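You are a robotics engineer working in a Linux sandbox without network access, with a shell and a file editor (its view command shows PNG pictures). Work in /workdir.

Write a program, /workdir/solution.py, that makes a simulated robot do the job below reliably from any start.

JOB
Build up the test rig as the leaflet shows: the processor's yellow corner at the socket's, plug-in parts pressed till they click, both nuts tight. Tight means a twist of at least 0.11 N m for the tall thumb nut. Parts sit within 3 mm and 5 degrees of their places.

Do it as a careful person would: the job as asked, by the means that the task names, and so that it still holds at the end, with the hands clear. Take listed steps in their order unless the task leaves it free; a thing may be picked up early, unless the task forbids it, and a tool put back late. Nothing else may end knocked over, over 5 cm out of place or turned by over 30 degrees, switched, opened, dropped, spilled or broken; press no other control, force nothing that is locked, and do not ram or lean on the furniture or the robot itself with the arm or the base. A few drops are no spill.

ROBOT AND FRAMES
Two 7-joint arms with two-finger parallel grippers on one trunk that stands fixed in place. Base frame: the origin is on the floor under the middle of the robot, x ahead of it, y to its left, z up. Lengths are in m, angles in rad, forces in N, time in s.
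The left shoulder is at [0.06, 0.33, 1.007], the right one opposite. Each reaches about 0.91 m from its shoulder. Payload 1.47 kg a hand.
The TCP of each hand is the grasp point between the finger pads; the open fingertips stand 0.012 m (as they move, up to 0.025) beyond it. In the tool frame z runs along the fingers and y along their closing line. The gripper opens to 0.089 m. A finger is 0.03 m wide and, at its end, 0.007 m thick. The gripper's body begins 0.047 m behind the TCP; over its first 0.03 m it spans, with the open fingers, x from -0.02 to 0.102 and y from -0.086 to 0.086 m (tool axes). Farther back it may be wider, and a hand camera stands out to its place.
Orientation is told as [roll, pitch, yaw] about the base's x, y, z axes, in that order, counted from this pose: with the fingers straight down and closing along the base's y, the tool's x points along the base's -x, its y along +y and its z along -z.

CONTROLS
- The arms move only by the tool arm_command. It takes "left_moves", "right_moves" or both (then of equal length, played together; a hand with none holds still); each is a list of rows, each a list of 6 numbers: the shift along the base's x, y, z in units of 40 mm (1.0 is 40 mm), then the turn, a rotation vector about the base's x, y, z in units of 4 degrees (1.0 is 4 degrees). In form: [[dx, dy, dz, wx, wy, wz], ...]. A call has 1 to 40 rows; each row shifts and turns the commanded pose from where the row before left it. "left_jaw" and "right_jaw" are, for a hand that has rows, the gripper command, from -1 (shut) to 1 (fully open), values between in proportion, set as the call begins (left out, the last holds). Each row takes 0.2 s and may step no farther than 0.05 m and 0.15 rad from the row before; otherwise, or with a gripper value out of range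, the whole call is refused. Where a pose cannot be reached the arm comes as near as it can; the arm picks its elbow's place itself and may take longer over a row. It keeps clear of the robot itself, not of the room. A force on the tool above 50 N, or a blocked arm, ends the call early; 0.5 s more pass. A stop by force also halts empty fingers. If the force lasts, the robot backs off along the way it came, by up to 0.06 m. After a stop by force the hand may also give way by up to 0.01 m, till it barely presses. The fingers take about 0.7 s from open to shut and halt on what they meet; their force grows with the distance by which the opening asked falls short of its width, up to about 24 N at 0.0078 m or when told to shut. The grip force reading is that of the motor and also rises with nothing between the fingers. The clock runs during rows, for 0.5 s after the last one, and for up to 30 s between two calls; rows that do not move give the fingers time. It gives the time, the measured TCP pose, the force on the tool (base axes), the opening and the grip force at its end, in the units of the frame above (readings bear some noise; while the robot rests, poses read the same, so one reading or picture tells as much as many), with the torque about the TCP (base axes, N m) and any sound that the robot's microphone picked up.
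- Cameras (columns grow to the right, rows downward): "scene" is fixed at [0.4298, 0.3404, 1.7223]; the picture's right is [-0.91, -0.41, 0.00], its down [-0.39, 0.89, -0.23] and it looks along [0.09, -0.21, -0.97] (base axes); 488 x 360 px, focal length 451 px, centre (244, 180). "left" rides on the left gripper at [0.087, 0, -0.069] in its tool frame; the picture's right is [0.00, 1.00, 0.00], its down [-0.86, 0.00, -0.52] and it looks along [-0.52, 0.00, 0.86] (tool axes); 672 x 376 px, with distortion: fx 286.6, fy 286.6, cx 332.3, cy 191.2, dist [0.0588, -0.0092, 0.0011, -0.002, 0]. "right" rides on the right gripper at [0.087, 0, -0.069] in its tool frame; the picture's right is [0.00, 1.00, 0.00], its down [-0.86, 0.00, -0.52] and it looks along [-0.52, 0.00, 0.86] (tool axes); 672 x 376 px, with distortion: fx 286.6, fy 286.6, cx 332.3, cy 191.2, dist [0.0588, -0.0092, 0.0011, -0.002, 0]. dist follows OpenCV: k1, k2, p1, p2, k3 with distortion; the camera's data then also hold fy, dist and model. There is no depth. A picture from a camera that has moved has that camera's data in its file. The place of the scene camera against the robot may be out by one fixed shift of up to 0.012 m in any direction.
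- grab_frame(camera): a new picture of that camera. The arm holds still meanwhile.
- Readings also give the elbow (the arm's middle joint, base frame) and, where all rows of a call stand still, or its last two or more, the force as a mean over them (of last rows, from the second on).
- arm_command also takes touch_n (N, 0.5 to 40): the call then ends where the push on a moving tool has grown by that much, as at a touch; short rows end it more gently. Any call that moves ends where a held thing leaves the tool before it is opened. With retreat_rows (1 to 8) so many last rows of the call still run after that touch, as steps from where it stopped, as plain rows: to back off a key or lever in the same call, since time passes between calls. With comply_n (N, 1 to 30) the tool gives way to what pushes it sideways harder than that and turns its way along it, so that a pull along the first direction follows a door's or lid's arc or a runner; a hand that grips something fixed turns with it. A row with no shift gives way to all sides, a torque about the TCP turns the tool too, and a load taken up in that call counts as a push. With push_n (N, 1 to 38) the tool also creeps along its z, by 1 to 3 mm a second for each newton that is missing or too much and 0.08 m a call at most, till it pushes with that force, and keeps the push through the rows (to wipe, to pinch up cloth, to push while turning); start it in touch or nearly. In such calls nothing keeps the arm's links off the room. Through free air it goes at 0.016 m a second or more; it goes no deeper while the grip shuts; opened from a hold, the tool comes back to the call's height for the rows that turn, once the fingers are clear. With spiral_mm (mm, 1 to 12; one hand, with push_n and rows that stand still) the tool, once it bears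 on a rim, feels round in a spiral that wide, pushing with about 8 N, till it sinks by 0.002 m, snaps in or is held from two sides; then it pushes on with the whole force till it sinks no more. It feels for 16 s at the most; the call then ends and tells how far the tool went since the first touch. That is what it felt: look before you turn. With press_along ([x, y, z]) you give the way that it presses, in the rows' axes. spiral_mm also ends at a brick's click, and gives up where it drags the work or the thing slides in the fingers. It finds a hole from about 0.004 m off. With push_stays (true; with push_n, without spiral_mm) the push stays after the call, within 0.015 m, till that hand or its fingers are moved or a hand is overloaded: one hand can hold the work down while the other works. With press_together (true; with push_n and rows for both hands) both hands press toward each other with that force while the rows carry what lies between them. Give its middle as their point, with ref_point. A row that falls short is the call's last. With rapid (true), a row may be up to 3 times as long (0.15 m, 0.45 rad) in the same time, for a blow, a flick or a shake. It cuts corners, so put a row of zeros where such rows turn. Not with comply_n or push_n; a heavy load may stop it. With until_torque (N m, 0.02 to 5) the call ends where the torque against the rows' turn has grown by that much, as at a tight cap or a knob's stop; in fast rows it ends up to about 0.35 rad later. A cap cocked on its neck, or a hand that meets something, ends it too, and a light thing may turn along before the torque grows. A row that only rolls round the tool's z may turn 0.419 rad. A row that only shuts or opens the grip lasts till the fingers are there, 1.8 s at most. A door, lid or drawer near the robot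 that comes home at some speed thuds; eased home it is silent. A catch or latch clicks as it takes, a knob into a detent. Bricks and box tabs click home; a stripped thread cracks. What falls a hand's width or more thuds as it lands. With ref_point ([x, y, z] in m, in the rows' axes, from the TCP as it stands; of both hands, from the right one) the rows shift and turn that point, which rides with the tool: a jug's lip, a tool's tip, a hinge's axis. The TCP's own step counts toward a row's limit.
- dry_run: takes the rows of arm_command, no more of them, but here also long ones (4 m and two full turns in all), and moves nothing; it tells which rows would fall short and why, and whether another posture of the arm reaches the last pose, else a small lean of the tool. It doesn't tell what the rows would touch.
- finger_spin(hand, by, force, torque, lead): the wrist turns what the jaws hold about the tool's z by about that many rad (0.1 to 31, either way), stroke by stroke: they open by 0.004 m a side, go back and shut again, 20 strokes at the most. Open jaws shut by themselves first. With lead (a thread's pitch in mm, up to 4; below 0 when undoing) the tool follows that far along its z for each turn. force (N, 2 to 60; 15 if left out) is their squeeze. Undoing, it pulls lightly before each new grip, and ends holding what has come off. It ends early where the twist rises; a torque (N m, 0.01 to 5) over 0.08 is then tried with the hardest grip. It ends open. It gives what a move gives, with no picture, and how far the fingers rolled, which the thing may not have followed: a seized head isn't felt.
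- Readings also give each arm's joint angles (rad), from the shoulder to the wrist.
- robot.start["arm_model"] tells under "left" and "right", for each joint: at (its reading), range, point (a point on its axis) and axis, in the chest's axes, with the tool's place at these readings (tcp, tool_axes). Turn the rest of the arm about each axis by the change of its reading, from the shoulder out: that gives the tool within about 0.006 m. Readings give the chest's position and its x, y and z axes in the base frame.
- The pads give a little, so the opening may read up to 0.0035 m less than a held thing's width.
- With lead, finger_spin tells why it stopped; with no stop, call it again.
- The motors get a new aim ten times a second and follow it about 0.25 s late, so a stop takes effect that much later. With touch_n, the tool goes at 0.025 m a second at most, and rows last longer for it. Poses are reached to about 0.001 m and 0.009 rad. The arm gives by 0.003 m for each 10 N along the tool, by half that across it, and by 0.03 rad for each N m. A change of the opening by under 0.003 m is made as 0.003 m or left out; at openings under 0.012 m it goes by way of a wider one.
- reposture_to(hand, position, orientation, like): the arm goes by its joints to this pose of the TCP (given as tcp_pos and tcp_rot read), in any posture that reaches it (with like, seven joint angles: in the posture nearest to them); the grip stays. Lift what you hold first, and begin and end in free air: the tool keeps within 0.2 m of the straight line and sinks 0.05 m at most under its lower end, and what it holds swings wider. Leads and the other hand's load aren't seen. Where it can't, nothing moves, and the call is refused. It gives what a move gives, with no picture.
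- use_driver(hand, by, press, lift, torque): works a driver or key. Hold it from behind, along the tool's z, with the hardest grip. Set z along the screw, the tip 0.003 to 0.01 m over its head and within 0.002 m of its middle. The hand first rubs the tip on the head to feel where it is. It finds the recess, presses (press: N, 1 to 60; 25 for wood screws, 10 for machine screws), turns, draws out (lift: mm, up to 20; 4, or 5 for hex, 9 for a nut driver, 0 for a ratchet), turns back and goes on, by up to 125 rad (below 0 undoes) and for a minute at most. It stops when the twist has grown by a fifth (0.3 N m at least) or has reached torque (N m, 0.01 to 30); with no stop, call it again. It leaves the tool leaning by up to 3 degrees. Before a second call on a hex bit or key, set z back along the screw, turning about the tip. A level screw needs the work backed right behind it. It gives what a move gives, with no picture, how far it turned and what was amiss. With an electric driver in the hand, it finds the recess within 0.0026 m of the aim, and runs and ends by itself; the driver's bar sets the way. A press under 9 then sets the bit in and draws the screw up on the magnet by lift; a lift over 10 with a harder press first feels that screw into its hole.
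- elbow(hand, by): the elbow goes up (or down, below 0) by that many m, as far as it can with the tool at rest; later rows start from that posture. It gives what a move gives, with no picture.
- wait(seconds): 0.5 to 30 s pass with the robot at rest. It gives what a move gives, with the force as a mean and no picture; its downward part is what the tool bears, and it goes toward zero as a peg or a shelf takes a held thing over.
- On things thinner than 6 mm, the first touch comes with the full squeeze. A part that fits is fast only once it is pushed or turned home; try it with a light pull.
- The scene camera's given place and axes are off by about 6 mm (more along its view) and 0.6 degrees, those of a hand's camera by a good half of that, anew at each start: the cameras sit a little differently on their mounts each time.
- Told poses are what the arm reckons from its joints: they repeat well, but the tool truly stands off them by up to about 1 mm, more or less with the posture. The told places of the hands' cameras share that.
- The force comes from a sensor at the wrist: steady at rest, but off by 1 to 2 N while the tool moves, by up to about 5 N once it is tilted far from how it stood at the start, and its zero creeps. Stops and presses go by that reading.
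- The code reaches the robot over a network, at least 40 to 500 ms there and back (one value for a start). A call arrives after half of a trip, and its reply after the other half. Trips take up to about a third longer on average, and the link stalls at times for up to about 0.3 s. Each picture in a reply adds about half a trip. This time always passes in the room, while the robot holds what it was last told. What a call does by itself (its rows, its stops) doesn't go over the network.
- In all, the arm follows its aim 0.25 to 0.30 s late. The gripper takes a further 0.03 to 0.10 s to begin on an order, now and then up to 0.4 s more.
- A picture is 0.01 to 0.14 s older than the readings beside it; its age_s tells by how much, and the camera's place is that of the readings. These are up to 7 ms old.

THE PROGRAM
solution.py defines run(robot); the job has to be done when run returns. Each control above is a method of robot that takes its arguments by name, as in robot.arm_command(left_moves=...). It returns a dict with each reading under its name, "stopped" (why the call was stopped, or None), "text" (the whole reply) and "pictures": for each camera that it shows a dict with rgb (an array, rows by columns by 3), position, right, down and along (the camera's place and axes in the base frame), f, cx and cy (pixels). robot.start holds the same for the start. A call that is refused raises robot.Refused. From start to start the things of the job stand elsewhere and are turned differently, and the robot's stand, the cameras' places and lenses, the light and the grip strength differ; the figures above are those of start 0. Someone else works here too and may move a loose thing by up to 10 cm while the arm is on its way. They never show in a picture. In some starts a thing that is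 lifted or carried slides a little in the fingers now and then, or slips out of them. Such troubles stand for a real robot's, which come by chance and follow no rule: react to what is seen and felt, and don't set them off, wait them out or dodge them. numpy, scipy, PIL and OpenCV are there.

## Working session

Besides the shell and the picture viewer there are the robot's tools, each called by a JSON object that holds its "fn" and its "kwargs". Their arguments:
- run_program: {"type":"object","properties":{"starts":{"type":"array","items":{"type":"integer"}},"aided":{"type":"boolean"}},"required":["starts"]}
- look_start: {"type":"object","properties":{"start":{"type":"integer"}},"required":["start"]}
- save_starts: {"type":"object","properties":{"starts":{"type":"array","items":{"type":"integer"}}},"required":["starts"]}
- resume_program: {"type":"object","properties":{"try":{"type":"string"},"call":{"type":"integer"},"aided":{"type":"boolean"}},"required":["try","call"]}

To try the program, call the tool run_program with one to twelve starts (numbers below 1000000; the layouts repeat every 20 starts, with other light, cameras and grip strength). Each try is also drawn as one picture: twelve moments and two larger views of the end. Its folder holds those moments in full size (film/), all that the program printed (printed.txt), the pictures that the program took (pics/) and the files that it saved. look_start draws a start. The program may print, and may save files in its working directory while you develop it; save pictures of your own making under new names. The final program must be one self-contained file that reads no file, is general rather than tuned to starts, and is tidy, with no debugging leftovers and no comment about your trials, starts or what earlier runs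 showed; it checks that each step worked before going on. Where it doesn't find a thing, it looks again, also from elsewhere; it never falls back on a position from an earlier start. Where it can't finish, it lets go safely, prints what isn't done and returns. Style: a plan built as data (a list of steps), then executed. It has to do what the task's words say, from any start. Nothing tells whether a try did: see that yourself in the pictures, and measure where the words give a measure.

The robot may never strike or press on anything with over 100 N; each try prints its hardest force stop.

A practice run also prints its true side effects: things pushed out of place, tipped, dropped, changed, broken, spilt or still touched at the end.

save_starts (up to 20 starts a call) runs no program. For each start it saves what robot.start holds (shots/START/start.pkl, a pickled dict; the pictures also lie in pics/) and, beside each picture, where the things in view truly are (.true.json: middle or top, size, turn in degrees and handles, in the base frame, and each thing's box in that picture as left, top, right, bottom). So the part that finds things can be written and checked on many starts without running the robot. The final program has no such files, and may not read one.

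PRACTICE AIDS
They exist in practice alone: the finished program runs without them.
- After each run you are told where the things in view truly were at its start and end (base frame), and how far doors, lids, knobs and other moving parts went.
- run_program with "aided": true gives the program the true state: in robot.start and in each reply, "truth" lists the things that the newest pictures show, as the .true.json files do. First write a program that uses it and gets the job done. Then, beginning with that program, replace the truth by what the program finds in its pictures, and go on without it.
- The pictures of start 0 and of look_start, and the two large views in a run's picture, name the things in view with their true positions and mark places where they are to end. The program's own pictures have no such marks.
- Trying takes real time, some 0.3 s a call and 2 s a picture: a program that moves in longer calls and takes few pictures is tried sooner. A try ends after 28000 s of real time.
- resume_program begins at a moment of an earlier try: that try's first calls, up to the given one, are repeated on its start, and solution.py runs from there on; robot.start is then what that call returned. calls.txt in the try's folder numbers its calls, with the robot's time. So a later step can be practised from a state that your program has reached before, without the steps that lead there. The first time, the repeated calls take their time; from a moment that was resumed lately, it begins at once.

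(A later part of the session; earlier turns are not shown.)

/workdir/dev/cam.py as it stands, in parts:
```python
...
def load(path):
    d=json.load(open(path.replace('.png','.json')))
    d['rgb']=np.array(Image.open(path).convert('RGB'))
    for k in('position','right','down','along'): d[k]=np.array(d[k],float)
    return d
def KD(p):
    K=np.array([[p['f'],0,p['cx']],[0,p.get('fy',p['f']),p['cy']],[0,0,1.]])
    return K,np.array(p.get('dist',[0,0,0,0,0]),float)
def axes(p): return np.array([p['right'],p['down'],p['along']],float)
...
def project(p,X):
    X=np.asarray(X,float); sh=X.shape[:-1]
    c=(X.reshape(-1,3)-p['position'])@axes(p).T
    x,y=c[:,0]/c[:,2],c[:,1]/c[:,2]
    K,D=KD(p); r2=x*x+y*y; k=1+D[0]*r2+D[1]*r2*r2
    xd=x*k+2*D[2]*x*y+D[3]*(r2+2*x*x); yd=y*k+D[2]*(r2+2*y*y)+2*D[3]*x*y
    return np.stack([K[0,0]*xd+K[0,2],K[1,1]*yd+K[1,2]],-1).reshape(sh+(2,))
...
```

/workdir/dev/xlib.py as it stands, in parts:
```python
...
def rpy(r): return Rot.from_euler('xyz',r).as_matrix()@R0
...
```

View /workdir/v/a.png

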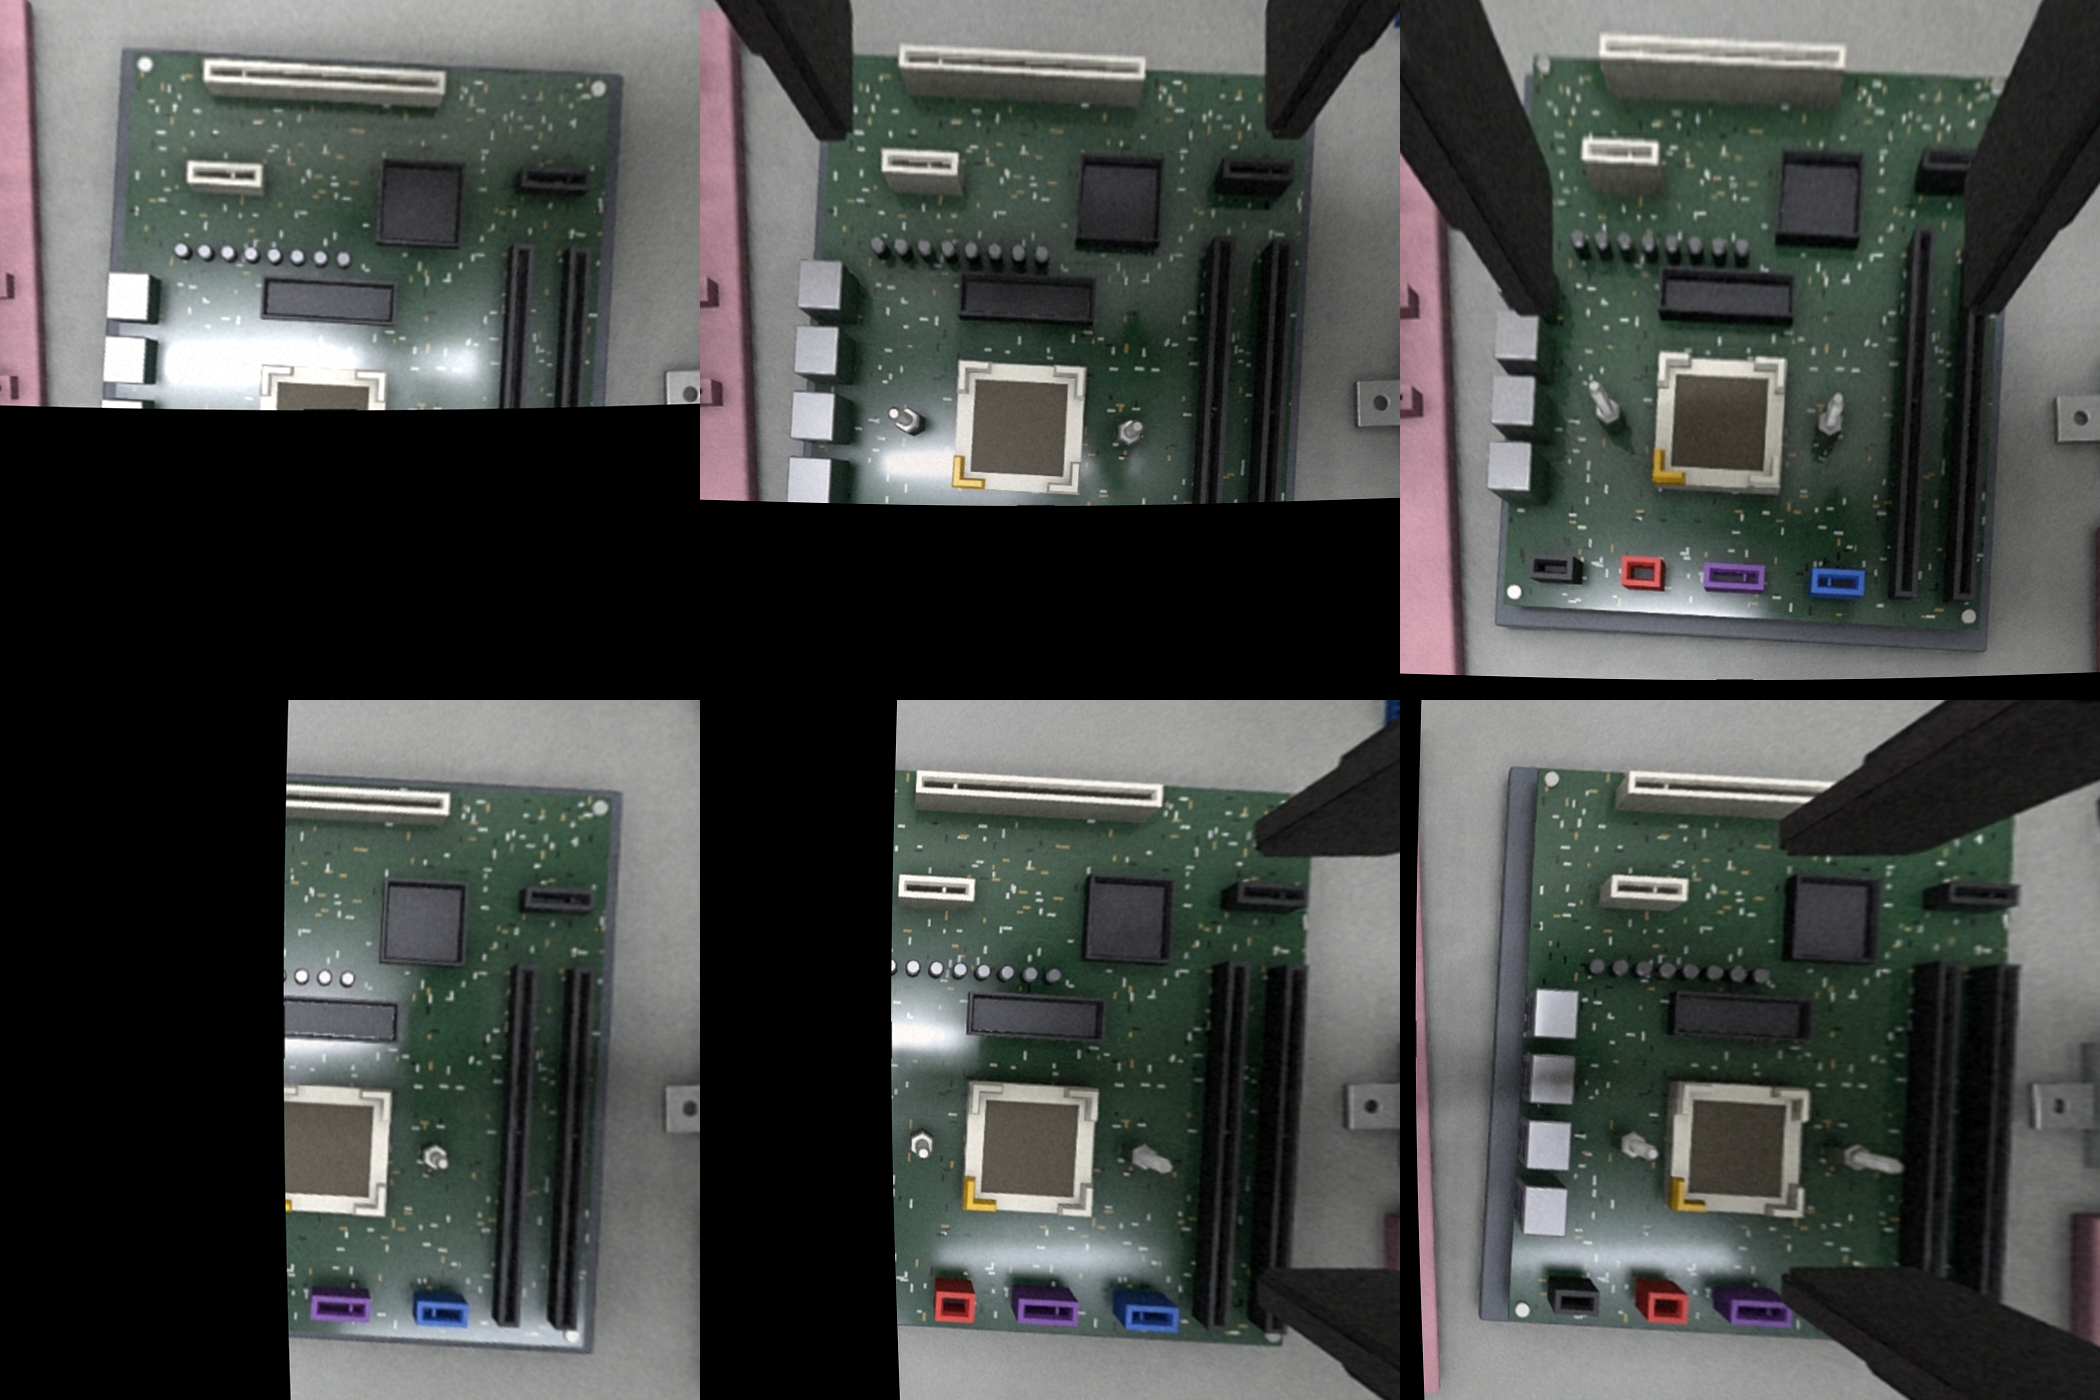

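```bash
cd /workdir/dev; cat > ba1.py <<'E'
import sys
from cam import *
from scipy.spatial.transform import Rotation as Rot
from scipy.optimize import least_squares
from xlib import rpy
np.set_printoptions(suppress=True,linewidth=150)
L=pickle.load(open(sys.argv[1],'rb')); hand=sys.argv[2]
V=[p for p in L if p['hand']==hand and p['tag']=='rig']
c=np.array(eval(sys.argv[3]));z0=0.752
s=0.0004;n=700
def world(u,v,z): return np.stack([c[0]+(n/2-v)*s,c[1]+(n/2-u)*s,np.full_like(u,z,dtype=float)],-1)
uu,vv=np.meshgrid(np.arange(n,dtype=float),np.arange(n,dtype=float))
def moved(p,d):
    A=axes(p); q=dict(p); q['position']=p['position']+d[:3]@A/1000
    B=Rot.from_rotvec(d[3:6]/1000).as_matrix().T@A; q['right'],q['down'],q['along']=B; return q
def ortho(p,z):
    m=project(p,world(uu,vv,z)).astype(np.float32);o=cv2.remap(p['rgb'],m[...,0],m[...,1],cv2.INTER_CUBIC).astype(np.float32)
    b=cv2.medianBlur(o.astype(np.uint8),9).astype(np.float32)
    green=((b[...,1]>b[...,0]+6)&(b[...,1]>b[...,2]+2)&(b[...,1]<190)).astype(np.uint8)
    green=cv2.erode(green,np.ones((21,21),np.uint8))
    g=o[...,0]-cv2.GaussianBlur(o[...,0],(0,0),4)
    return cv2.GaussianBlur(g,(0,0),0.8),green
D=np.zeros((len(V),6));z=z0
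for it,sr in enumerate((24,8,3)):
    Q=[moved(p,d) for p,d in zip(V,D)]
    O=[ortho(p,z) for p in Q]; M=[]
    for i in range(len(V)):
        pts=cv2.goodFeaturesToTrack(O[i][0],60,0.05,14,mask=O[i][1]).reshape(-1,2).astype(int)
        for j in range(i+1,len(V)):
            for u,v in pts:
                w=12
                if min(u,v)<w+sr+1 or max(u,v)>n-w-sr-2 or not O[j][1][v,u]: continue
                r=cv2.matchTemplate(O[j][0][v-w-sr:v+w+sr+1,u-w-sr:u+w+sr+1],O[i][0][v-w:v+w+1,u-w:u+w+1],cv2.TM_CCOEFF_NORMED)
                _,mx,_,(a,b)=cv2.minMaxLoc(r)
                if mx<0.75 or min(a,b)<1 or max(a,b)>2*sr-1: continue
                da=(r[b,a+1]-r[b,a-1])/2/(2*r[b,a]-r[b,a+1]-r[b,a-1]);db=(r[b+1,a]-r[b-1,a])/2/(2*r[b,a]-r[b+1,a]-r[b-1,a])
                M.append((i,j,*project(Q[i],world(np.float64(u),np.float64(v),z)),*project(Q[j],world(np.float64(u+a+da-sr),np.float64(v+b+db-sr),z))))
    M=np.array(M);I=M[:,0].astype(int);J=M[:,1].astype(int)
    K,Dd=KD(V[0]); na=np.c_[cv2.undistortPoints(M[:,2:4].reshape(-1,1,2),K,Dd).reshape(-1,2),np.ones(len(M))];nb=np.c_[cv2.undistortPoints(M[:,4:6].reshape(-1,1,2),K,Dd).reshape(-1,2),np.ones(len(M))]
    def res(x,VV,sig):
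        Q=[moved(p,x[:6]+x[8+6*k:14+6*k]) for k,p in enumerate(VV)]
        A=np.array([axes(q) for q in Q]);P=np.array([q['position'] for q in Q]);zz=z0+x[6]/1000
        def hit(nn,I):
            nn=nn*[1+x[7]/1000,1+x[7]/1000,1]
            r=np.einsum('ni,nij->nj',nn,A[I]);return (P[I]+r*((zz-P[I,2])/r[:,2])[:,None])[:,:2]
        return np.r_[(hit(na,I)-hit(nb,J)).ravel()*1000/0.1,x[:6]/5,x[7]/10,(x[8:].reshape(-1,6)/sig).ravel()]
    sig=np.array([.3,.3,.3,1,1,1])
    o=least_squares(res,np.zeros(8+6*len(V)),args=(V,sig),loss='soft_l1');x=o.x
    D=x[:6]+x[8:].reshape(-1,6);z=z0+x[6]/1000
    print(len(M),'rms',np.median(abs(o.fun[:2*len(M)]))*0.148,x[:8].round(2))
def show(x,VV):
    for p,d in zip(VV,x[8:].reshape(-1,6)): print((d[:3]@axes(p)).round(2),(d[3:]@axes(p)).round(1))
show(x,V)
V2=[]
for p in V:
    r=p['reading'];R=rpy(r[hand+'_tcp_rot']);t=np.array(r[hand+'_tcp_pos']);q=dict(p)
    q['position']=t+R@[0.087,0,-0.069];q['right'],q['down'],q['along']=np.array([[0,1,0],[-.8563,0,-.5165],[-.5165,0,.8563]])@R.T;V2.append(q)
o=least_squares(res,x,args=(V2,sig),loss='soft_l1');print('tcp based',o.x[:8].round(2));show(o.x,V2)
E
python3 ba1.py ../runs/004_start11/log.pkl right "[0.381,-0.03]"
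```

```text
1397 rms 0.0015435145888890306 [  0.18  82.56   8.44   0.07   0.36   0.22 222.56  -0.27]Traceback (most recent call last):
  File "/workdir/dev/ba1.py", line 28, in <module>
    pts=cv2.goodFeaturesToTrack(O[i][0],60,0.05,14,mask=O[i][1]).reshape(-1,2).astype(int)
        ^^^^^^^^^^^^^^^^^^^^^^^^^^^^^^^^^^^^^^^^^^^^^^^^^^^^^^^^^^^^^^^^
AttributeError: 'NoneType' object has no attribute 'reshape'
```

```bash
cd /workdir/dev; python3 - <<'E'
s=open('ba1.py').read()
s=s.replace("(hit(na,I)-hit(nb,J)).ravel()*1000/0.1,","((hit(na,I)-hit(nb,J))*(0.36/(P[I,2]+P[J,2]-2*zz))[:,None]).ravel()*1000/0.1,[x[6]/0.3],")
open('ba1.py','w').write(s)
E
python3 ba1.py ../runs/004_start11/log.pkl right "[0.381,-0.03]"
```

```text
1397 rms 0.0746070303653834 [ 1.95 -3.91 -1.68 -0.78  2.4   2.28 -0.   -2.31]
1749 rms 0.07272358657742611 [ 1.92 -3.94 -1.83 -1.01  2.59  2.14 -0.   -2.41]
1757 rms 0.07178994580813522 [ 1.94 -3.92 -1.74 -0.93  2.48  2.22 -0.   -2.22]
[-0.23 -0.05  0.2 ] [0.7 1.3 0.1]
[ 0.16 -0.33  0.23] [ 0.7  1.5 -0.1]
[ 0.16 -0.1  -0.01] [ 0.9 -1.4 -1. ]
[0.48 0.24 0.53] [-0.1  1.5 -1.3]
[-0.03  0.32 -0.08] [-0.5  3.4  2.2]
[-0.02  0.14 -0.17] [0.4 2.2 0.1]
[ 0.03 -0.01  0.12] [-0.4 -0.8 -0.8]
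[-0.5  -0.04 -0.09] [-0.9  2.9  0.2]
[-0.01 -0.11 -0.51] [0.2 2.1 0.4]
[ 0.06 -0.86 -0.36] [-0.8 -0.  -1.9]
[ 0.08  0.29 -0.01] [-0.6  0.7  1.1]
[-0.11  0.17 -0.07] [0.4 0.3 1.6]
tcp based [ 1.89 -3.58 -2.05 -1.11  3.55  0.3  -0.   -2.21]
[0.02 0.   0.34] [ 0.   0.8 -0.6]
[ 0.15 -0.34  0.3 ] [-0.1  1.1  1.2]
[ 0.08 -0.08  0.03] [ 1.6 -0.6 -0.6]
[0.45 0.31 0.28] [-0.1  0.6 -1. ]
[-0.2   0.08 -0.18] [-0.6  1.7  1.4]
[0.01 0.17 0.1 ] [ 0.3  1.1 -0.4]
[0.14 0.19 0.12] [-0.2 -0.9  0.1]
[-0.32 -0.23 -0.27] [-0.3  1.8  0.2]
[-0.17 -0.12 -0.28] [ 0.7  1.9 -0.1]
[-0.05 -0.46 -0.3 ] [-0.7  0.2 -0.5]
[ 0.09  0.21 -0.19] [-0.2  0.5  0.3]
[-0.11  0.04 -0.07] [0.1 0.9 0.6]
```

```bash
mkdir -p /workdir/src; cd /workdir/src; cat > a_geom.py <<'E'
"""Builds up the test rig of the leaflet with two arms and their hand cameras.

Lengths are in mm and poses are 4 x 4 matrices; metres appear only in calls to the robot.
"""
from dataclasses import dataclass, field

import cv2
import numpy as np
from scipy.optimize import least_squares
from scipy.spatial.transform import Rotation

# ---------------------------------------------------------------- geometry

DEG = np.pi / 180
UP = np.array([0.0, 0.0, 1.0])
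TABLE_Z = 740.0


class Trouble(Exception):
    """A step did not go as it should."""


def rotation(vector):
    return cv2.Rodrigues(np.asarray(vector, float))[0]


def rotation_vector(matrix):
    return Rotation.from_matrix(matrix[:3, :3]).as_rotvec()


def frame(place=(0, 0, 0), axes=np.eye(3)):
    pose = np.eye(4)
    pose[:3, :3], pose[:3, 3] = axes, place
    return pose


def at(x=0.0, y=0.0, z=0.0, yaw=0.0):
    return frame((x, y, z), rotation(UP * yaw * DEG))


def turned(x=0.0, y=0.0, z=0.0):
    return frame(axes=rotation(np.array([x, y, z]) * DEG))


def twist(six):
    return frame(six[:3], rotation(six[3:6]))


def untwist(pose):
    return np.r_[pose[:3, 3], rotation_vector(pose)]


def inverse(pose):
    return frame(-pose[:3, :3].T @ pose[:3, 3], pose[:3, :3].T)


def apply(pose, points):
    return np.asarray(points, float) @ pose[:3, :3].T + pose[:3, 3]


def shifted(pose, by):
    return frame(pose[:3, 3] + by, pose[:3, :3])


def raised(pose, height):
    return shifted(pose, UP * height)


def gap(pose, goal):
    """Shift and turn, in base axes, that lead from one pose to another."""
    return goal[:3, 3] - pose[:3, 3], rotation_vector(goal[:3, :3] @ pose[:3, :3].T)


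def length(vector):
    return float(np.linalg.norm(vector))


def heading(pose):
    return np.arctan2(pose[1, 0], pose[0, 0]) / DEG


def wrap(angle, period=2 * np.pi):
    return (angle + period / 2) % period - period / 2


FINGERS_DOWN = frame(axes=np.diag([-1.0, 1.0, -1.0]))


def tool_pose(place, yaw=0.0, lean=0.0):
    """Fingers down; a lean about the closing line lifts the camera's side."""
    return at(*place, yaw=yaw) @ FINGERS_DOWN @ turned(y=lean)


E
cat > b_arm.py <<'E'
# ---------------------------------------------------------------- arms

CAMERA_MOUNT = frame((87, 0, -69), np.array([[0, 1, 0], [-0.8563, 0, -0.5165], [-0.5165, 0, 0.8563]]).T)
FULL_OPENING = 88.9


class Kinematics:
    """Elbow-up postures of one arm, from the joint model that the robot gives."""

    def __init__(self, model, chest):
        self.zero = np.array(model["at"])
        self.limits = np.array(model["range"])
        self.points = apply(chest, np.array(model["point"]) * 1000)
        self.axes = np.array(model["axis"]) @ chest[:3, :3].T
        self.axes /= np.linalg.norm(self.axes, axis=1, keepdims=True)
        self.tool = chest @ frame(np.array(model["tcp"]) * 1000,
                                  Rotation.from_matrix(np.array(model["tool_axes"]).T).as_matrix())
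        self.shoulder = self.points[0]
        self.mirror = np.sign(self.axes[0, 2])

    def forward(self, angles):
        """The tool's pose and the joints' points and axes."""
        chain, points, axes = np.eye(4), [], []
        for point, axis, change in zip(self.points, self.axes, angles - self.zero):
            points.append(apply(chain, point))
            axes.append(chain[:3, :3] @ axis)
            turn = rotation(axis * change)
            chain = chain @ frame(point - turn @ point, turn)
        return chain @ self.tool, np.array(points), np.array(axes)

    def posture(self, goal):
        """Joint angles for a tool pose, or None if it is out of comfortable reach."""
        wrist = apply(goal, (0, 0, -247)) - self.shoulder
        if length(wrist) > 730:
            return None
        bearing = np.arctan2(wrist[1], wrist[0])
        roll = bearing - np.arctan2(-goal[0, 1], goal[1, 1]) - np.pi
        angles = np.array([self.mirror * bearing, 0.2, 0, 1.7, 0, 1.3, wrap(self.mirror * roll)])
        free = [0, 1, 3, 4, 5, 6]
        for _ in range(30):
            pose, points, axes = self.forward(angles)
            shift, turn = gap(pose, goal)
            error = np.r_[shift / 300, turn]
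            if length(error) < 1e-3:
                angles[6] = wrap(angles[6])
                return angles if self.margin(angles) > 0 else None
            jacobian = np.c_[np.cross(axes, pose[:3, 3] - points) / 300, axes][free].T
            step = jacobian.T @ np.linalg.solve(jacobian @ jacobian.T + 1e-3 * np.eye(6), error)
            angles[free] += step / max(1, np.abs(step).max() / 0.5)
        return None

    def margin(self, angles):
        """How far, in rad, a posture is from a joint's end and from a straight elbow or wrist."""
        room = np.minimum(angles - self.limits[:, 0], self.limits[:, 1] - angles)
        return min(room.min() - 0.15, angles[3] - 0.72, angles[5] - 0.15)


class Arm:
    def __init__(self, link, side):
        start = link.robot.start
        chest = frame(np.array(start["chest position"]) * 1000, np.array(start["chest axes"]).T)
        self.link, self.side = link, side
        self.kinematics = Kinematics(start["arm_model"][side], chest)
        self.mount = CAMERA_MOUNT
        self.aim = self.pose

    def reading(self, name):
        return np.array(self.link.reply[f"{self.side}_{name}"], float)

    @property
    def pose(self):
        turn = Rotation.from_euler("xyz", self.reading("tcp_rot")).as_matrix()
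        return frame(self.reading("tcp_pos") * 1000, turn) @ FINGERS_DOWN

    @property
    def opening(self):
        return float(self.reading("width")) * 1000

    @property
    def force(self):
        steady = f"{self.side}_mean force" in self.link.reply
        return self.reading("mean force" if steady else "force")

    def rows_to(self, goal, step, swing=0.12):
        shift, turn = gap(self.aim, goal)
        count = int(np.ceil(max(length(shift) / step, length(turn) / swing, 1)))
        return [list(np.r_[shift / 40, turn / (4 * DEG)] / count)] * count

    def command(self, rows, goal, opening=None, **options):
        """Plays rows that end at the goal; returns why they were stopped, or None."""
        if opening is not None:
            options[f"{self.side}_jaw"] = float(np.clip(2 * opening / FULL_OPENING - 1, -1, 1))
        for first in range(0, len(rows), 40):
            stopped = self.link.call("arm_command", **{f"{self.side}_moves": rows[first:first + 40]},
                                     **options)["stopped"]
            if stopped:
                self.aim = self.pose
                return stopped
        self.aim = goal
        return None

    def move(self, goal, step=25.0, opening=None):
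        """A straight move through free air."""
        stopped = self.command(self.rows_to(goal, step), goal, opening)
        shift, turn = gap(self.pose, goal)
        if stopped or length(shift) > 6 or length(turn) > 2.5 * DEG:
            self.aim = self.pose
            raise Trouble(stopped or f"the {self.side} arm fell short")

    def swing_to(self, goal):
        """A move by the joints into the elbow-up posture."""
        angles = self.kinematics.posture(goal)
        if angles is None:
            raise Trouble(f"a pose is out of the {self.side} arm's reach")
        told = Rotation.from_matrix((goal @ FINGERS_DOWN)[:3, :3]).as_euler("xyz")
        stopped = self.link.call("reposture_to", hand=self.side, position=list(goal[:3, 3] / 1000),
                                 orientation=list(told), like=list(angles))["stopped"]
        self.aim = self.pose
        if stopped or length(gap(self.pose, goal)[0]) > 10:
            raise Trouble(stopped or f"the {self.side} arm fell short")

    def grip(self, opening):
        return self.command([[0.0] * 6], self.aim, opening)


class Link:
    """The robot and its newest readings."""

    def __init__(self, robot):
        self.robot, self.reply = robot, robot.start

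    def call(self, control, **arguments):
        try:
            self.reply = getattr(self.robot, control)(**arguments)
        except self.robot.Refused as refusal:
            raise Trouble(f"{control} was refused: {refusal}") from None
        return self.reply


E
cd ..; cat > dev/t1.py <<'E'
import pickle
class R: start=pickle.load(open('/workdir/shots/11/start.pkl','rb'))
link=Link(R)
np.set_printoptions(suppress=True,precision=3)
for side in('left','right'):
    a=Arm(link,side); k=a.kinematics
    print(untwist(inverse(k.forward(a.reading('joint angles'))[0])@a.pose))
    s=1 if side=='left' else -1
    for p,yaw,lean in(((400,0,800),-90,0),((400,0,800),90,0),((400,0,800),-90,20),((760,330*s,800),-90,0),((775,330*s,800),-90,0),((255,258*s,790),-90,0),((275,258*s,790),-90,0),((450,0,760),0,55)):
        print(side,p,yaw,lean,k.posture(tool_pose(p,yaw,lean)),tool_pose(p,yaw,lean)[:3,2])
E
cat src/a_geom.py src/b_arm.py dev/t1.py > /tmp/t.py; time python3 /tmp/t.py
```

```text
[ 0.114 -0.021 -0.071 -0.    -0.    -0.   ]
left (400, 0, 800) -90 0 [ 0.771  0.276  0.     2.223 -0.     0.643  2.342] [ 0.  0. -1.]
left (400, 0, 800) 90 0 [ 0.77   0.276  0.     2.223 -0.     0.643 -0.8  ] [ 0.  0. -1.]
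left (400, 0, 800) -90 20 [ 0.866  0.44   0.     1.944 -0.259  1.043  2.6  ] [-0.     0.342 -0.94 ]
left (760, 330, 800) -90 0 [0.    1.035 0.    0.944 0.    1.163 1.571] [ 0.  0. -1.]
left (775, 330, 800) -90 0 [0.    1.153 0.    0.728 0.    1.26  1.571] [ 0.  0. -1.]
left (255, 258, 790) -90 0 None [ 0.  0. -1.]
left (275, 258, 790) -90 0 None [ 0.  0. -1.]
left (450, 0, 760) 0 55 [ 0.493  1.206  0.     0.891  0.424  1.914 -2.692] [-0.819  0.    -0.574]
[ 0.168  0.186 -0.255 -0.001  0.002 -0.   ]
right (400, 0, 800) -90 0 [ 0.77   0.277  0.     2.222 -0.     0.643 -0.8  ] [ 0.  0. -1.]
right (400, 0, 800) 90 0 [ 0.77   0.277  0.     2.222 -0.     0.643  2.341] [ 0.  0. -1.]
right (400, 0, 800) -90 20 [ 0.735  0.211  0.     2.386  0.717  0.396 -1.481] [-0.     0.342 -0.94 ]
right (760, -330, 800) -90 0 [-0.     1.036  0.     0.942 -0.     1.164 -1.571] [ 0.  0. -1.]
right (775, -330, 800) -90 0 [-0.     1.154  0.     0.726 -0.     1.261 -1.571] [ 0.  0. -1.]
right (255, -258, 790) -90 0 None [ 0.  0. -1.]
right (275, -258, 790) -90 0 None [ 0.  0. -1.]
right (450, 0, 760) 0 55 [ 0.493  1.206  0.     0.891  0.424  1.914 -2.692] [-0.819  0.    -0.574]
real	0m0.808s
user	0m0.711s
sys	0m0.093s
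```

```bash
cd /workdir; sed -i 's/return min(room.min() - 0.15, angles\[3\] - 0.72, angles\[5\] - 0.15)/return min(room.min() - 0.15, angles[3] - 0.72)/; s/from a straight elbow or wrist/from a straight elbow/' src/b_arm.py; cat src/a_geom.py src/b_arm.py dev/t1.py > /tmp/t.py; python3 /tmp/t.py | grep 258
cat > dev/e4.py <<'E'
import pickle
np.set_printoptions(suppress=True,precision=2,linewidth=160)
def run(robot):
    link=Link(robot); A={s:Arm(link,s) for s in('left','right')}; log=[]
    def snap(a,tag):
        p=robot.grab_frame(camera=a.side)['pictures'][a.side]
        log.append(dict(p,hand=a.side,tag=tag,tool=a.pose,opening=a.opening,reading={k:v for k,v in link.reply.items() if k not in('pictures','text')},tools={s:(b.pose,b.opening) for s,b in A.items()}))
    def info(a,goal,tag=''):
        s,t=gap(goal,a.pose); print(tag,a.side,link.reply['time'],s,t*1000,a.reading('joint angles'),a.force)
    def viewpose(target,yaw,h,ahead):
        # camera h above target, target `ahead` in front of camera
        T=tool_pose(target,yaw); return T@frame((ahead-87,0,69-h))
    def swing(a,goal):
        a.swing_to(goal); info(a,goal,'swing')
    def look(a,target,yaw,specs,tag):
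        g=viewpose(target,yaw,*specs[0]); top=raised(g,max(0,930-g[2,3]))
        if a.kinematics.posture(g) is None or a.kinematics.posture(top) is None: print('no',target,yaw); return
        if a.pose[2,3]<925: a.move(raised(a.aim,930-a.aim[2,3]),40)
        swing(a,top)
        for sp in specs:
            g=viewpose(target,yaw,*sp); a.move(g,40); info(a,g); snap(a,tag)
    l,r=A['left'],A['right']; rig=np.array([381,-30,752.])
    try:
        swing(l,tool_pose((330,480,980),-90))
        for yaw in(0,-90,180,90): look(r,rig,yaw,[(230,125),(160,130),(150,70)],'rig')
        for yaw in(-90,180,90): look(r,np.array([300,-225,752.]),yaw,[(150,70),(140,115)],'small')
        for yaw in(-45,-135,135,45): look(r,np.array([470,-235,745.]),yaw,[(150,80),(130,130)],'loose')
        r.move(raised(r.aim,120),40)
        for p in((255,-258,900),(293,-294,900)):
            try:
                g=tool_pose(p,-90); swing(r,g); r.move(raised(g,-75)); info(r,raised(g,-75)); r.move(raised(g,30))
            except Trouble as e: print(e)
        swing(r,tool_pose((330,-480,980),90))
        for yaw in(0,-90,180,90): look(l,rig,yaw,[(230,125),(150,100)],'rig')
        for yaw in(30,-90,180,90):
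            look(l,np.array([300,183,760.]),yaw,[(160,90)],'pad')
            look(l,np.array([460,183,790.]),yaw,[(160,70),(150,130)],'pad')
        l.move(raised(l.aim,60),40)
        g=tool_pose((330,400,930),-90); swing(l,g)
        for w in(88.9,66,44,22,0):
            l.move(raised(g,-155),40,opening=w); l.grip(w); snap(l,'jaw')
            goal=raised(g,-185); st=l.command(l.rows_to(goal,1.5),goal,touch_n=2)
            print(w,l.opening,l.pose[:3,3],l.force,link.reply['time'],st and st[:20])
        for k in range(4):
            goal=raised(l.aim,-2); l.command(l.rows_to(goal,2)+[[0]*6]*2,goal); info(l,goal,'press')
        l.move(g)
        # one gripper seen by the other
        g=tool_pose((430,60,930),180); swing(l,g)
        swing(r,tool_pose((430,-130,1000),90))
        g=tool_pose((430,-130,930),90,-35); r.move(g)
        for w in(0,30,88.9): l.grip(w); snap(r,'other')
        swing(l,tool_pose((430,80,930),90))
        for w in(88.9,30,0): l.grip(w); snap(r,'other')
    finally:
        pickle.dump(log,open('log.pkl','wb'))
E
cat src/a_geom.py src/b_arm.py dev/e4.py > solution.py
```

```text
left (255, 258, 790) -90 0 None [ 0.  0. -1.]
left (275, 258, 790) -90 0 None [ 0.  0. -1.]
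right (255, -258, 790) -90 0 None [ 0.  0. -1.]
right (275, -258, 790) -90 0 None [ 0.  0. -1.]
```

```bash
cd /workdir; python3 - <<'E'
s=open('src/b_arm.py').read()
s=s.replace("return min(room.min() - 0.15, angles[3] - 0.72)","return min(np.delete(room, 3).min() - 0.15, room[3] - 0.06, angles[3] - 0.72)")
open('src/b_arm.py','w').write(s)
s=open('dev/e4.py').read()
s=s.replace("((255,-258,900),(293,-294,900))","((280,-258,900),(293,-294,900))")
open('dev/e4.py','w').write(s)
E
cat src/a_geom.py src/b_arm.py dev/e4.py > solution.py
```

```text
(no output)
```

{"fn": "run_program", "kwargs": {"starts": [11]}}

```text
start 11: the program ran to its end; ended at 220 s after 188 calls; force stops 0; side effects: none; picture: runs/005_start11/film.png
truly, at the start (base frame, m): test rig middle [0.381, -0.03, 0.76], turned -93.0 degrees; test processor middle [0.275, -0.207, 0.76], turned -90.0 degrees; processor cooler middle [0.36, -0.214, 0.752], turned -89.0 degrees; memory module middle [0.36, 0.183, 0.765], turned -178.0 degrees; memory module middle [0.402, 0.184, 0.765], turned -178.0 degrees; graphics card middle [0.494, 0.188, 0.783], turned -88.0 degrees; network card middle [0.441, 0.219, 0.778], turned -88.0 degrees; flash drive middle [0.448, 0.139, 0.788], turned -88.0 degrees; round beeper middle [0.258, 0.222, 0.758], turned -88.0 degrees; start module middle [0.261, 0.142, 0.759], turned -88.0 degrees; code display middle [0.306, 0.224, 0.765], turned -88.0 degrees; clock module middle [0.309, 0.144, 0.765], turned -88.0 degrees; square heat sink middle [0.538, -0.195, 0.747], turned 85.0 degrees; long heat sink middle [0.419, -0.288, 0.746], turned 95.0 degrees; tall thumb nut middle [0.255, -0.258, 0.764], turned 90.0 degrees; tall thumb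 nut middle [0.293, -0.294, 0.764], turned 90.0 degrees
truly, at the end (base frame, m): test rig middle [0.381, -0.03, 0.76], turned -93.0 degrees; test processor middle [0.275, -0.207, 0.76], turned -90.0 degrees; processor cooler middle [0.36, -0.214, 0.752], turned -89.0 degrees; memory module middle [0.36, 0.183, 0.765], turned -178.0 degrees; memory module middle [0.402, 0.184, 0.765], turned -178.0 degrees; graphics card middle [0.494, 0.188, 0.783], turned -88.0 degrees; network card middle [0.441, 0.219, 0.778], turned -88.0 degrees; flash drive middle [0.448, 0.139, 0.788], turned -88.0 degrees; round beeper middle [0.258, 0.222, 0.758], turned -88.0 degrees; start module middle [0.261, 0.142, 0.759], turned -88.0 degrees; code display middle [0.306, 0.224, 0.765], turned -88.0 degrees; clock module middle [0.309, 0.144, 0.765], turned -88.0 degrees; long heat sink middle [0.419, -0.288, 0.746], turned 95.0 degrees; tall thumb nut middle [0.255, -0.258, 0.764], turned 90.0 degrees; tall thumb nut middle [0.293, -0.294, 0.764], turned 90.0 degrees; card holder middle [0.38, 0.183, 0.748], turned -88.0 degrees
01 -0.04  2.32  0.    0.83  1.96] [ 0.1 -0.2 -0.3]
 left 147.7 [-0.8  0.4  0.1] [-2.  -2.   1.8] [ 0.36 -0.05 -0.11  2.4  -0.01  0.79  1.83] [-0.2  0.1  0.6]
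swing left 151.1 [-0.1 -0.3  0. ] [-2.    2.   -1.59] [ 0.55 -0.62 -0.01  2.7  -0.    1.06  0.55] [ 0.   0.2 -0.1]
 left 152.1 [-0.2  0.7  0.1] [ 7.    2.   -0.41] [ 0.54 -0.46  0.01  2.84 -0.    0.77  0.55] [-0.5 -0.1  0.1]
swing left 154.7 [ 0.1  0.4 -0.2] [-2.    2.    0.41] [ 0.37 -0.15 -0.    2.32  0.    0.98  0.36] [0.  0.1 0.4]
 left 155.7 [ 0.1 -0.6  0.1] [-2.    2.   -0.41] [ 0.37 -0.07  0.    2.39  0.    0.83  0.36] [-0.1 -0.3  0.3]
 left 156.8 [ 0.7 -0.1 -0.1] [ 4.   -2.    0.41] [ 0.34  0.12 -0.02  2.2  -0.    0.83  0.32] [-0.2 -0.5 -0.1]
swing left 160.2 [-0.3  0.  -0.2] [ 0.   3.  -1.8] [ 0.56 -0.63  0.    2.7   0.    1.07 -1.02] [-0.3  0.   0.3]
 left 161.2 [0.4 0.1 0.3] [4.   2.   0.21] [ 0.55 -0.47  0.01  2.85  0.    0.77 -1.01] [-0.4  0.1  0.4]
swing left 163.9 [ 0.3  0.1 -0.3] [ 2.  -2.  -0.8] [ 0.33 -0.12 -0.01  2.29 -0.    0.98 -1.25] [-0.1  0.4  0.2]
 left 164.9 [-0.2 -0.5  0.6] [ 0.   0.  -1.8] [ 0.33 -0.04 -0.01  2.36  0.    0.83 -1.26] [-0.2  0.   0.9]
 left 166.0 [-0.2  0.   0.2] [-2.  -0.   0.2] [ 0.39  0.04  0.06  2.29 -0.    0.81 -1.13] [-0.1  0.2  0.3]
swing left 170.7 [-0.1 -0.1 -0.4] [-2.  -2.   0.8] [-0.27 -0.65  0.01  2.72  0.01  1.07  1.31] [0.1 0.3 0.2]
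88.9 88.9 [330.2 399.3 752.2] [-0.2  0.1  0.6] 177.1 stopped in row 18 (l
66 66.10000000000001 [329.9 400.6 759.5] [0.6 0.3 0.7] 182.3 stopped in row 12 (l
44 44.1 [330.  400.5 763.6] [-0.1  0.2  0.7] 187.1 stopped in row 10 (l
22 21.7 [329.7 399.5 765.3] [-0.2  0.1  0.3] 191.7 stopped in row 9 (le
0 0.0 [330.4 400.1 764. ] [-0.3  0.1  0.5] 196.5 stopped in row 9 (le
press left 197.7 [0.1 0.  2. ] [0. 0. 0.] [-0.28 -0.14  0.03  2.92  0.01  0.36  1.31] [-2.04 -0.26  5.83]
press left 198.9 [0.1 0.  4. ] [0. 0. 0.] [-0.28 -0.14  0.03  2.92  0.01  0.36  1.31] [-4.32 -0.73 11.77]
press left 200.1 [0.1 0.  5.9] [0. 0. 0.] [-0.28 -0.14  0.03  2.92  0.01  0.36  1.31] [-6.47 -1.1  17.68]
press left 201.3 [0.1 0.  7.9] [0. 0. 0.] [-0.28 -0.14  0.03  2.92  0.01  0.36  1.31] [-8.57 -1.49 23.52]
swing left 205.1 [-0.9 -0.9 -0.1] [ 3.01  1.99 -5.6 ] [ 0.53  0.    0.1   2.15 -0.    0.99  0.63] [ 0.3 -0.1  0.4]
swing right 207.8 [ 0.4 -0.6 -0.2] [ 0.   3.  -2.8] [ 0.46 -0.18  0.03  2.14  0.01  1.19  2.06] [-0.4 -0.4  0.3]
swing left 216.6 [ 0.2  0.  -0.3] [-0.   2.   2.2] [ 0.51 -0.03  0.08  2.19  0.01  0.99 -0.98] [ 0.1 -0.2  0.6]
```

```bash
cd /workdir; cat runs/005*/printed.txt | cut -c1-200 | head -70
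```

```text
swing left 5.0 [0.1 0.1 0.2] [-2.01 -3.99 -5.2 ] [-0.52 -0.57  0.01  2.52  0.01  1.19  1.05] [-0.3  0.2  0.5]
swing right 7.5 [ 0.1  0.  -0.4] [-2.99  4.   -2.99] [ 0.81 -0.14  0.01  2.31  0.    0.98 -2.33] [-0.2  0.   0.1]
 right 8.3 [-0.3 -0.1  0. ] [ 1.01 -4.    7.  ] [ 0.81 -0.13  0.01  2.34  0.    0.92 -2.33] [-0.1  0.   0.2]
 right 9.5 [-0.4 -0.5 -0.2] [ 1.01 -2.    7.  ] [ 0.81 -0.01  0.02  2.44 -0.    0.7  -2.33] [-0.4  0.  -0.2]
 right 10.6 [ 0.7 -0.1  0.8] [ 3.01 -1.99  7.  ] [ 0.74  0.14 -0.02  2.29  0.01  0.7  -2.43] [0.6 0.1 0.1]
swing right 14.7 [-0.2  0.6  0.3] [-0.  -2.  -1.2] [ 0.75  0.03  0.06  2.12 -0.01  0.99 -0.75] [-0.1 -0.3  0.1]
 right 15.5 [-0.1 -0.6 -0.4] [-0.  -2.  -1.2] [ 0.75  0.05  0.07  2.15 -0.01  0.94 -0.75] [-0.1  0.3 -0.4]
 right 16.6 [ 0.2 -0.3  0.4] [-2.  -2.  -1.2] [ 0.74  0.17  0.07  2.21 -0.02  0.75 -0.73] [0.  0.1 0. ]
 right 17.7 [-0.4 -0.6 -0.4] [ 1.   -4.   -1.21] [ 0.68  0.07  0.04  2.38 -0.01  0.68 -0.84] [-0.2  0.   0. ]
swing right 21.6 [-0.1  0.   0.2] [-2.    2.   -0.41] [ 0.61  0.04  0.08  2.11 -0.    1.    0.7 ] [ 0.  -0.1 -0.2]
 right 22.4 [ 0.2  0.6 -0.1] [ 2.   -2.    1.59] [ 0.61  0.06  0.09  2.14 -0.01  0.95  0.7 ] [-0.3  0.  -0.2]
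 right 23.5 [0.1 0.2 0. ] [ 2.   -2.    3.59] [ 0.69  0.18 -0.    2.21  0.    0.75  0.69] [ 0.2 -0.3  0. ]
 right 24.6 [ 0.4 -0.5  0. ] [ 2.  -5.   1.6] [ 0.74  0.07  0.04  2.39 -0.01  0.68  0.78] [ 0.  -0.2  0.2]
swing right 28.4 [ 0.2  0.3 -0.2] [ 0.  -3.   3.2] [ 0.57 -0.14  0.11  2.31  0.02  0.97  2.24] [ 0.2 -0.2 -0.1]
 right 29.3 [-0.3 -0.3  0.4] [-1.   0.  -2.8] [ 0.57 -0.12  0.11  2.33  0.01  0.93  2.25] [-0.1  0.1 -0.1]
 right 30.4 [-0.2  0.3  0.6] [-1.   0.  -2.8] [ 0.56  0.01  0.12  2.43 -0.    0.71  2.25] [-0.2 -0.1 -0.3]
 right 31.5 [-0.4 -0.3  0.4] [-3.   0.  -2.8] [ 0.62  0.14  0.16  2.29 -0.04  0.71  2.38] [ 0.3 -0.1 -0.2]
swing right 37.6 [-0.4  0.2 -0.4] [-0.01 -5.   -3.2 ] [ 0.35 -0.76  0.    2.78 -0.    1.11 -1.21] [-0.1 -0.2  0. ]
 right 38.8 [ 0.3 -0.5 -0.1] [-0.02  7.    4.8 ] [ 0.36 -0.53 -0.01  2.95 -0.01  0.73 -1.23] [ 0.2 -0.1 -0.1]
 right 39.9 [-0.2 -0.2 -0.2] [-0.01  4.    4.8 ] [ 0.44 -0.41  0.07  2.91  0.05  0.65 -1.11] [ 0.3  0.  -0.1]
swing right 43.8 [-0.2  0.2  0.3] [ 5.   -0.01 -3.59] [ 0.44 -0.8  -0.    2.8   0.    1.14  0.44] [-0.1 -0.3  0.1]
 right 45.0 [ 0.2 -0.6  0. ] [-9.    3.01 -1.58] [ 0.43 -0.58  0.01  2.98  0.    0.74  0.44] [-0.1 -0.3 -0.1]
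 right 46.3 [ 0.7 -0.7 -0.5] [-7.    2.01 -1.59] [ 0.39 -0.35 -0.02  2.86 -0.02  0.64  0.39] [-0.1 -0.4 -0.3]
swing right 50.3 [ 0.1  0.2 -0.3] [ 0.  -2.   3.2] [ 0.48 -0.69 -0.01  2.74 -0.01  1.09  2.05] [-0.1 -0.4  0.1]
 right 51.5 [-0.3 -1.   0.3] [-2.   1.   1.2] [ 0.46 -0.47  0.01  2.91  0.    0.7   2.04] [-0.1 -0.2 -0.1]
 right 52.6 [-0.1 -0.5  0.7] [2.  0.  1.2] [ 0.39 -0.52 -0.1   2.98 -0.08  0.68  1.93] [0.1 0.  0. ]
swing right 59.3 [0.05 0.25 0.3 ] [-5.66  1.4   3.39] [ 0.28 -0.1  -0.07  2.27 -0.01  0.98 -2.13] [-0.4  0.1  0.2]
 right 60.5 [ 0.55 -0.65 -0.4 ] [ 4.96  2.11 -5.61] [ 0.28  0.09 -0.07  2.39  0.02  0.67 -2.15] [ 0.  -0.2  0.4]
 right 61.6 [-0.59 -0.21 -0.2 ] [ 4.24 -1.43 -5.61] [ 0.33  0.06 -0.02  2.5   0.01  0.58 -2.04] [ 0.1 -0.2  0.3]
swing right 65.6 [ 0.35  0.15 -0.1 ] [-2.11  4.95 -3.81] [ 0.16 -0.13  0.06  2.3   0.01  0.98 -0.57] [ 0.  -0.2 -0.1]
 right 66.8 [-0.65 -0.35 -0.1 ] [ 2.83 -2.83 -1.81] [ 0.16  0.05  0.06  2.44 -0.    0.65 -0.56] [-0.4 -0.4 -0.6]
 right 67.9 [-0.31 -0.11 -0.3 ] [ 0.72 -3.53  5.19] [ 0.2   0.22  0.08  2.29 -0.03  0.63 -0.49] [ 0.1 -0.2  0. ]
swing right 72.1 [-0.15  0.15  0.2 ] [-0.71 -3.53 -3.19] [ 0.23 -0.13  0.02  2.3   0.    0.97  1.03] [-0.2 -0.5 -0.2]
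 right 73.3 [-0.05 -0.15  0.6 ] [-2.12  4.95 -0.19] [ 0.22  0.06  0.02  2.42 -0.    0.67  1.03] [ 0.1 -0.3  0.1]
 right 74.4 [-0.01 -0.09 -0.3 ] [-1.41  4.24 -0.19] [ 0.17  0.19 -0.02  2.33  0.01  0.63  0.93] [-0.2 -0.3  0. ]
swing right 78.6 [-0.05  0.05  0.6 ] [-1.41 -1.41 -0.4 ] [ 0.15 -0.1   0.09  2.26  0.01  0.98  2.58] [-0.1 -0.6  0. ]
 right 79.8 [-0.05 -0.15 -1.  ] [-1.42  1.41  1.6 ] [ 0.15  0.09  0.09  2.39 -0.02  0.67  2.6 ] [ 0.4 -0.3  0.1]
 right 80.9 [-0.19 -0.39 -0.6 ] [ 0.01 -2.83  3.6 ] [ 0.11  0.02  0.06  2.55 -0.    0.57  2.52] [-0.1 -0.4 -0.2]
swing right 87.2 [ 0.   0.2 -0.1] [ 2.   -2.    1.79] [ 0.33 -0.84 -0.02  2.91 -0.01  1.07 -1.25] [ 0.  -0.4  0.3]
 right 88.5 [-0.3 -0.3  0.1] [ 0.   2.  -0.2] [ 0.33 -0.64 -0.02  3.04 -0.02  0.74 -1.24] [-0.2 -0.4  0.2]
swing right 91.1 [ 0.6  0.2 -0.2] [ 0.   2.  -0.2] [ 0.17 -0.81 -0.02  2.89 -0.01  1.06 -1.41] [ 0.2 -0.6  0. ]
 right 92.3 [-1.4 -0.3 -0.1] [-4.    5.   -0.21] [ 0.17 -0.61 -0.02  3.03 -0.02  0.73 -1.4 ] [-0.3 -0.4 -0.1]
swing right 97.5 [0.3 0.1 0.2] [1.99 4.   3.21] [-0.51 -0.56  0.    2.52  0.    1.2   1.06] [-0.1 -0.2  0.1]
swing left 101.9 [-0.5 -0.5  0. ] [ 2. -0. -3.] [ 0.73  0.    0.18  2.15 -0.    0.99 -2.24] [-0.4 -0.2  0.2]
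 left 102.8 [0.6 0.2 0.5] [ 2. -0. -2.] [ 0.73  0.02  0.18  2.17 -0.01  0.94 -2.23] [ 0.1  0.4 -0.1]
 left 104.1 [0.1 0.5 0. ] [ 2.  2. -2.] [ 0.7   0.21  0.16  2.2  -0.05  0.73 -2.24] [0.  0.5 0.5]
swing left 111.3 [-0.3 -0.2  0.1] [ 0.   0.  -1.2] [ 0.64 -0.01  0.15  2.16  0.    0.99  2.35] [-0.1 -0.3  0.6]
 left 112.2 [ 0.2 -0.5 -0.4] [ 0.   0.  -1.2] [ 0.64  0.02  0.15  2.19 -0.    0.94  2.36] [0.  0.  0.4]
 left 113.7 [-0.1 -0.1 -0.1] [ 2.  -0.  -3.2] [ 0.66  0.21  0.17  2.21 -0.05  0.73  2.43] [-0.5  0.1  0.1]
swing left 117.6 [ 0.2  0.1 -0.2] [-0.    3.    1.59] [ 0.69  0.17  0.1   1.95 -0.02  1.03  0.8 ] [-0.2  0.1  0.1]
 left 118.4 [0.5 0.3 0.1] [ 2.  -4.   1.6] [ 0.69  0.18  0.1   1.98 -0.03  0.98  0.81] [ 0.1 -0.1  0.4]
 left 119.7 [ 0.1 -0.7 -0.3] [ 3.  -5.   1.6] [ 0.79  0.26  0.04  2.13 -0.02  0.75  0.84] [-0.3  0.   0.3]
swing left 123.5 [-0.4  0.1  0.4] [-2.   -2.    0.21] [ 0.82  0.17  0.08  1.95 -0.02  1.02 -0.67] [-0.2 -0.1 -0.1]
 left 124.3 [ 0.3 -0.5 -0.2] [2.   2.   1.21] [ 0.82  0.2   0.08  1.96 -0.02  0.99 -0.66] [-0.1  0.1  0.6]
 left 125.7 [ 1.1 -0.2 -0.3] [2.   2.   3.21] [ 0.84  0.26  0.01  2.13 -0.01  0.76 -0.7 ] [-0.2  0.3 -0.1]
swing left 129.3 [-0.4 -0.1  0.3] [-0.5   0.87  0.4 ] [ 0.57 -0.64 -0.01  2.71 -0.01  1.07 -2.05] [-0.4 -0.3  0.3]
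 left 130.3 [ 0.1  0.5 -0.4] [2.33 5.97 1.39] [ 0.58 -0.48 -0.02  2.85 -0.01  0.77 -2.05] [-0.2  0.1  0.2]
swing left 133.0 [-0.02  0.5  -0.2 ] [0.23 3.6  1.4 ] [ 0.35 -0.06 -0.03  2.22 -0.    0.99 -2.29] [-0.3  0.   0.3]
 left 134.1 [ 0.38 -0.3   0.1 ] [0.  0.  1.4] [ 0.35  0.01 -0.02  2.29  0.    0.84 -2.29] [ 0.3  0.2 -0.3]
 left 135.2 [-0.26 -0.6   0.  ] [ 1.   -1.73  1.4 ] [ 0.4  -0.09  0.04  2.44  0.    0.79 -2.18] [-0.3  0.4 -0.5]
swing left 141.9 [-0.2  0.2  0. ] [ 0.  -2.   1.8] [ 0.52 -0.65  0.02  2.72  0.01  1.07  2.1 ] [0.1 0.  0. ]
 left 142.9 [-0.6  0.4  0.3] [2.  2.  1.8] [ 0.5  -0.48  0.04  2.86  0.03  0.77  2.09] [-0.2  0.1  0.2]
swing left 145.6 [0.8 0.1 0.2] [0.  0.  1.8] [ 0.44 -0.08 -0.05  2.24 -0.    0.98  1.96] [-0.9  0.1  0.2]
 left 146.6 [-0.9  0.2  0. ] [0.  0.  1.8] [ 0.43 -0.01 -0.04  2.32  0.    0.83  1.96] [ 0.1 -0.2 -0.3]
 left 147.7 [-0.8  0.4  0.1] [-2.  -2.   1.8] [ 0.36 -0.05 -0.11  2.4  -0.01  0.79  1.83] [-0.2  0.1  0.6]
swing left 151.1 [-0.1 -0.3  0. ] [-2.    2.   -1.59] [ 0.55 -0.62 -0.01  2.7  -0.    1.06  0.55] [ 0.   0.2 -0.1]
 left 152.1 [-0.2  0.7  0.1] [ 7.    2.   -0.41] [ 0.54 -0.46  0.01  2.84 -0.    0.77  0.55] [-0.5 -0.1  0.1]
swing left 154.7 [ 0.1  0.4 -0.2] [-2.    2.    0.41] [ 0.37 -0.15 -0.    2.32  0.    0.98  0.36] [0.  0.1 0.4]
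 left 155.7 [ 0.1 -0.6  0.1] [-2.    2.   -0.41] [ 0.37 -0.07  0.    2.39  0.    0.83  0.36] [-0.1 -0.3  0.3]
 left 156.8 [ 0.7 -0.1 -0.1] [ 4.   -2.    0.41] [ 0.34  0.12 -0.02  2.2  -0.    0.83  0.32] [-0.2 -0.5 -0.1]
```

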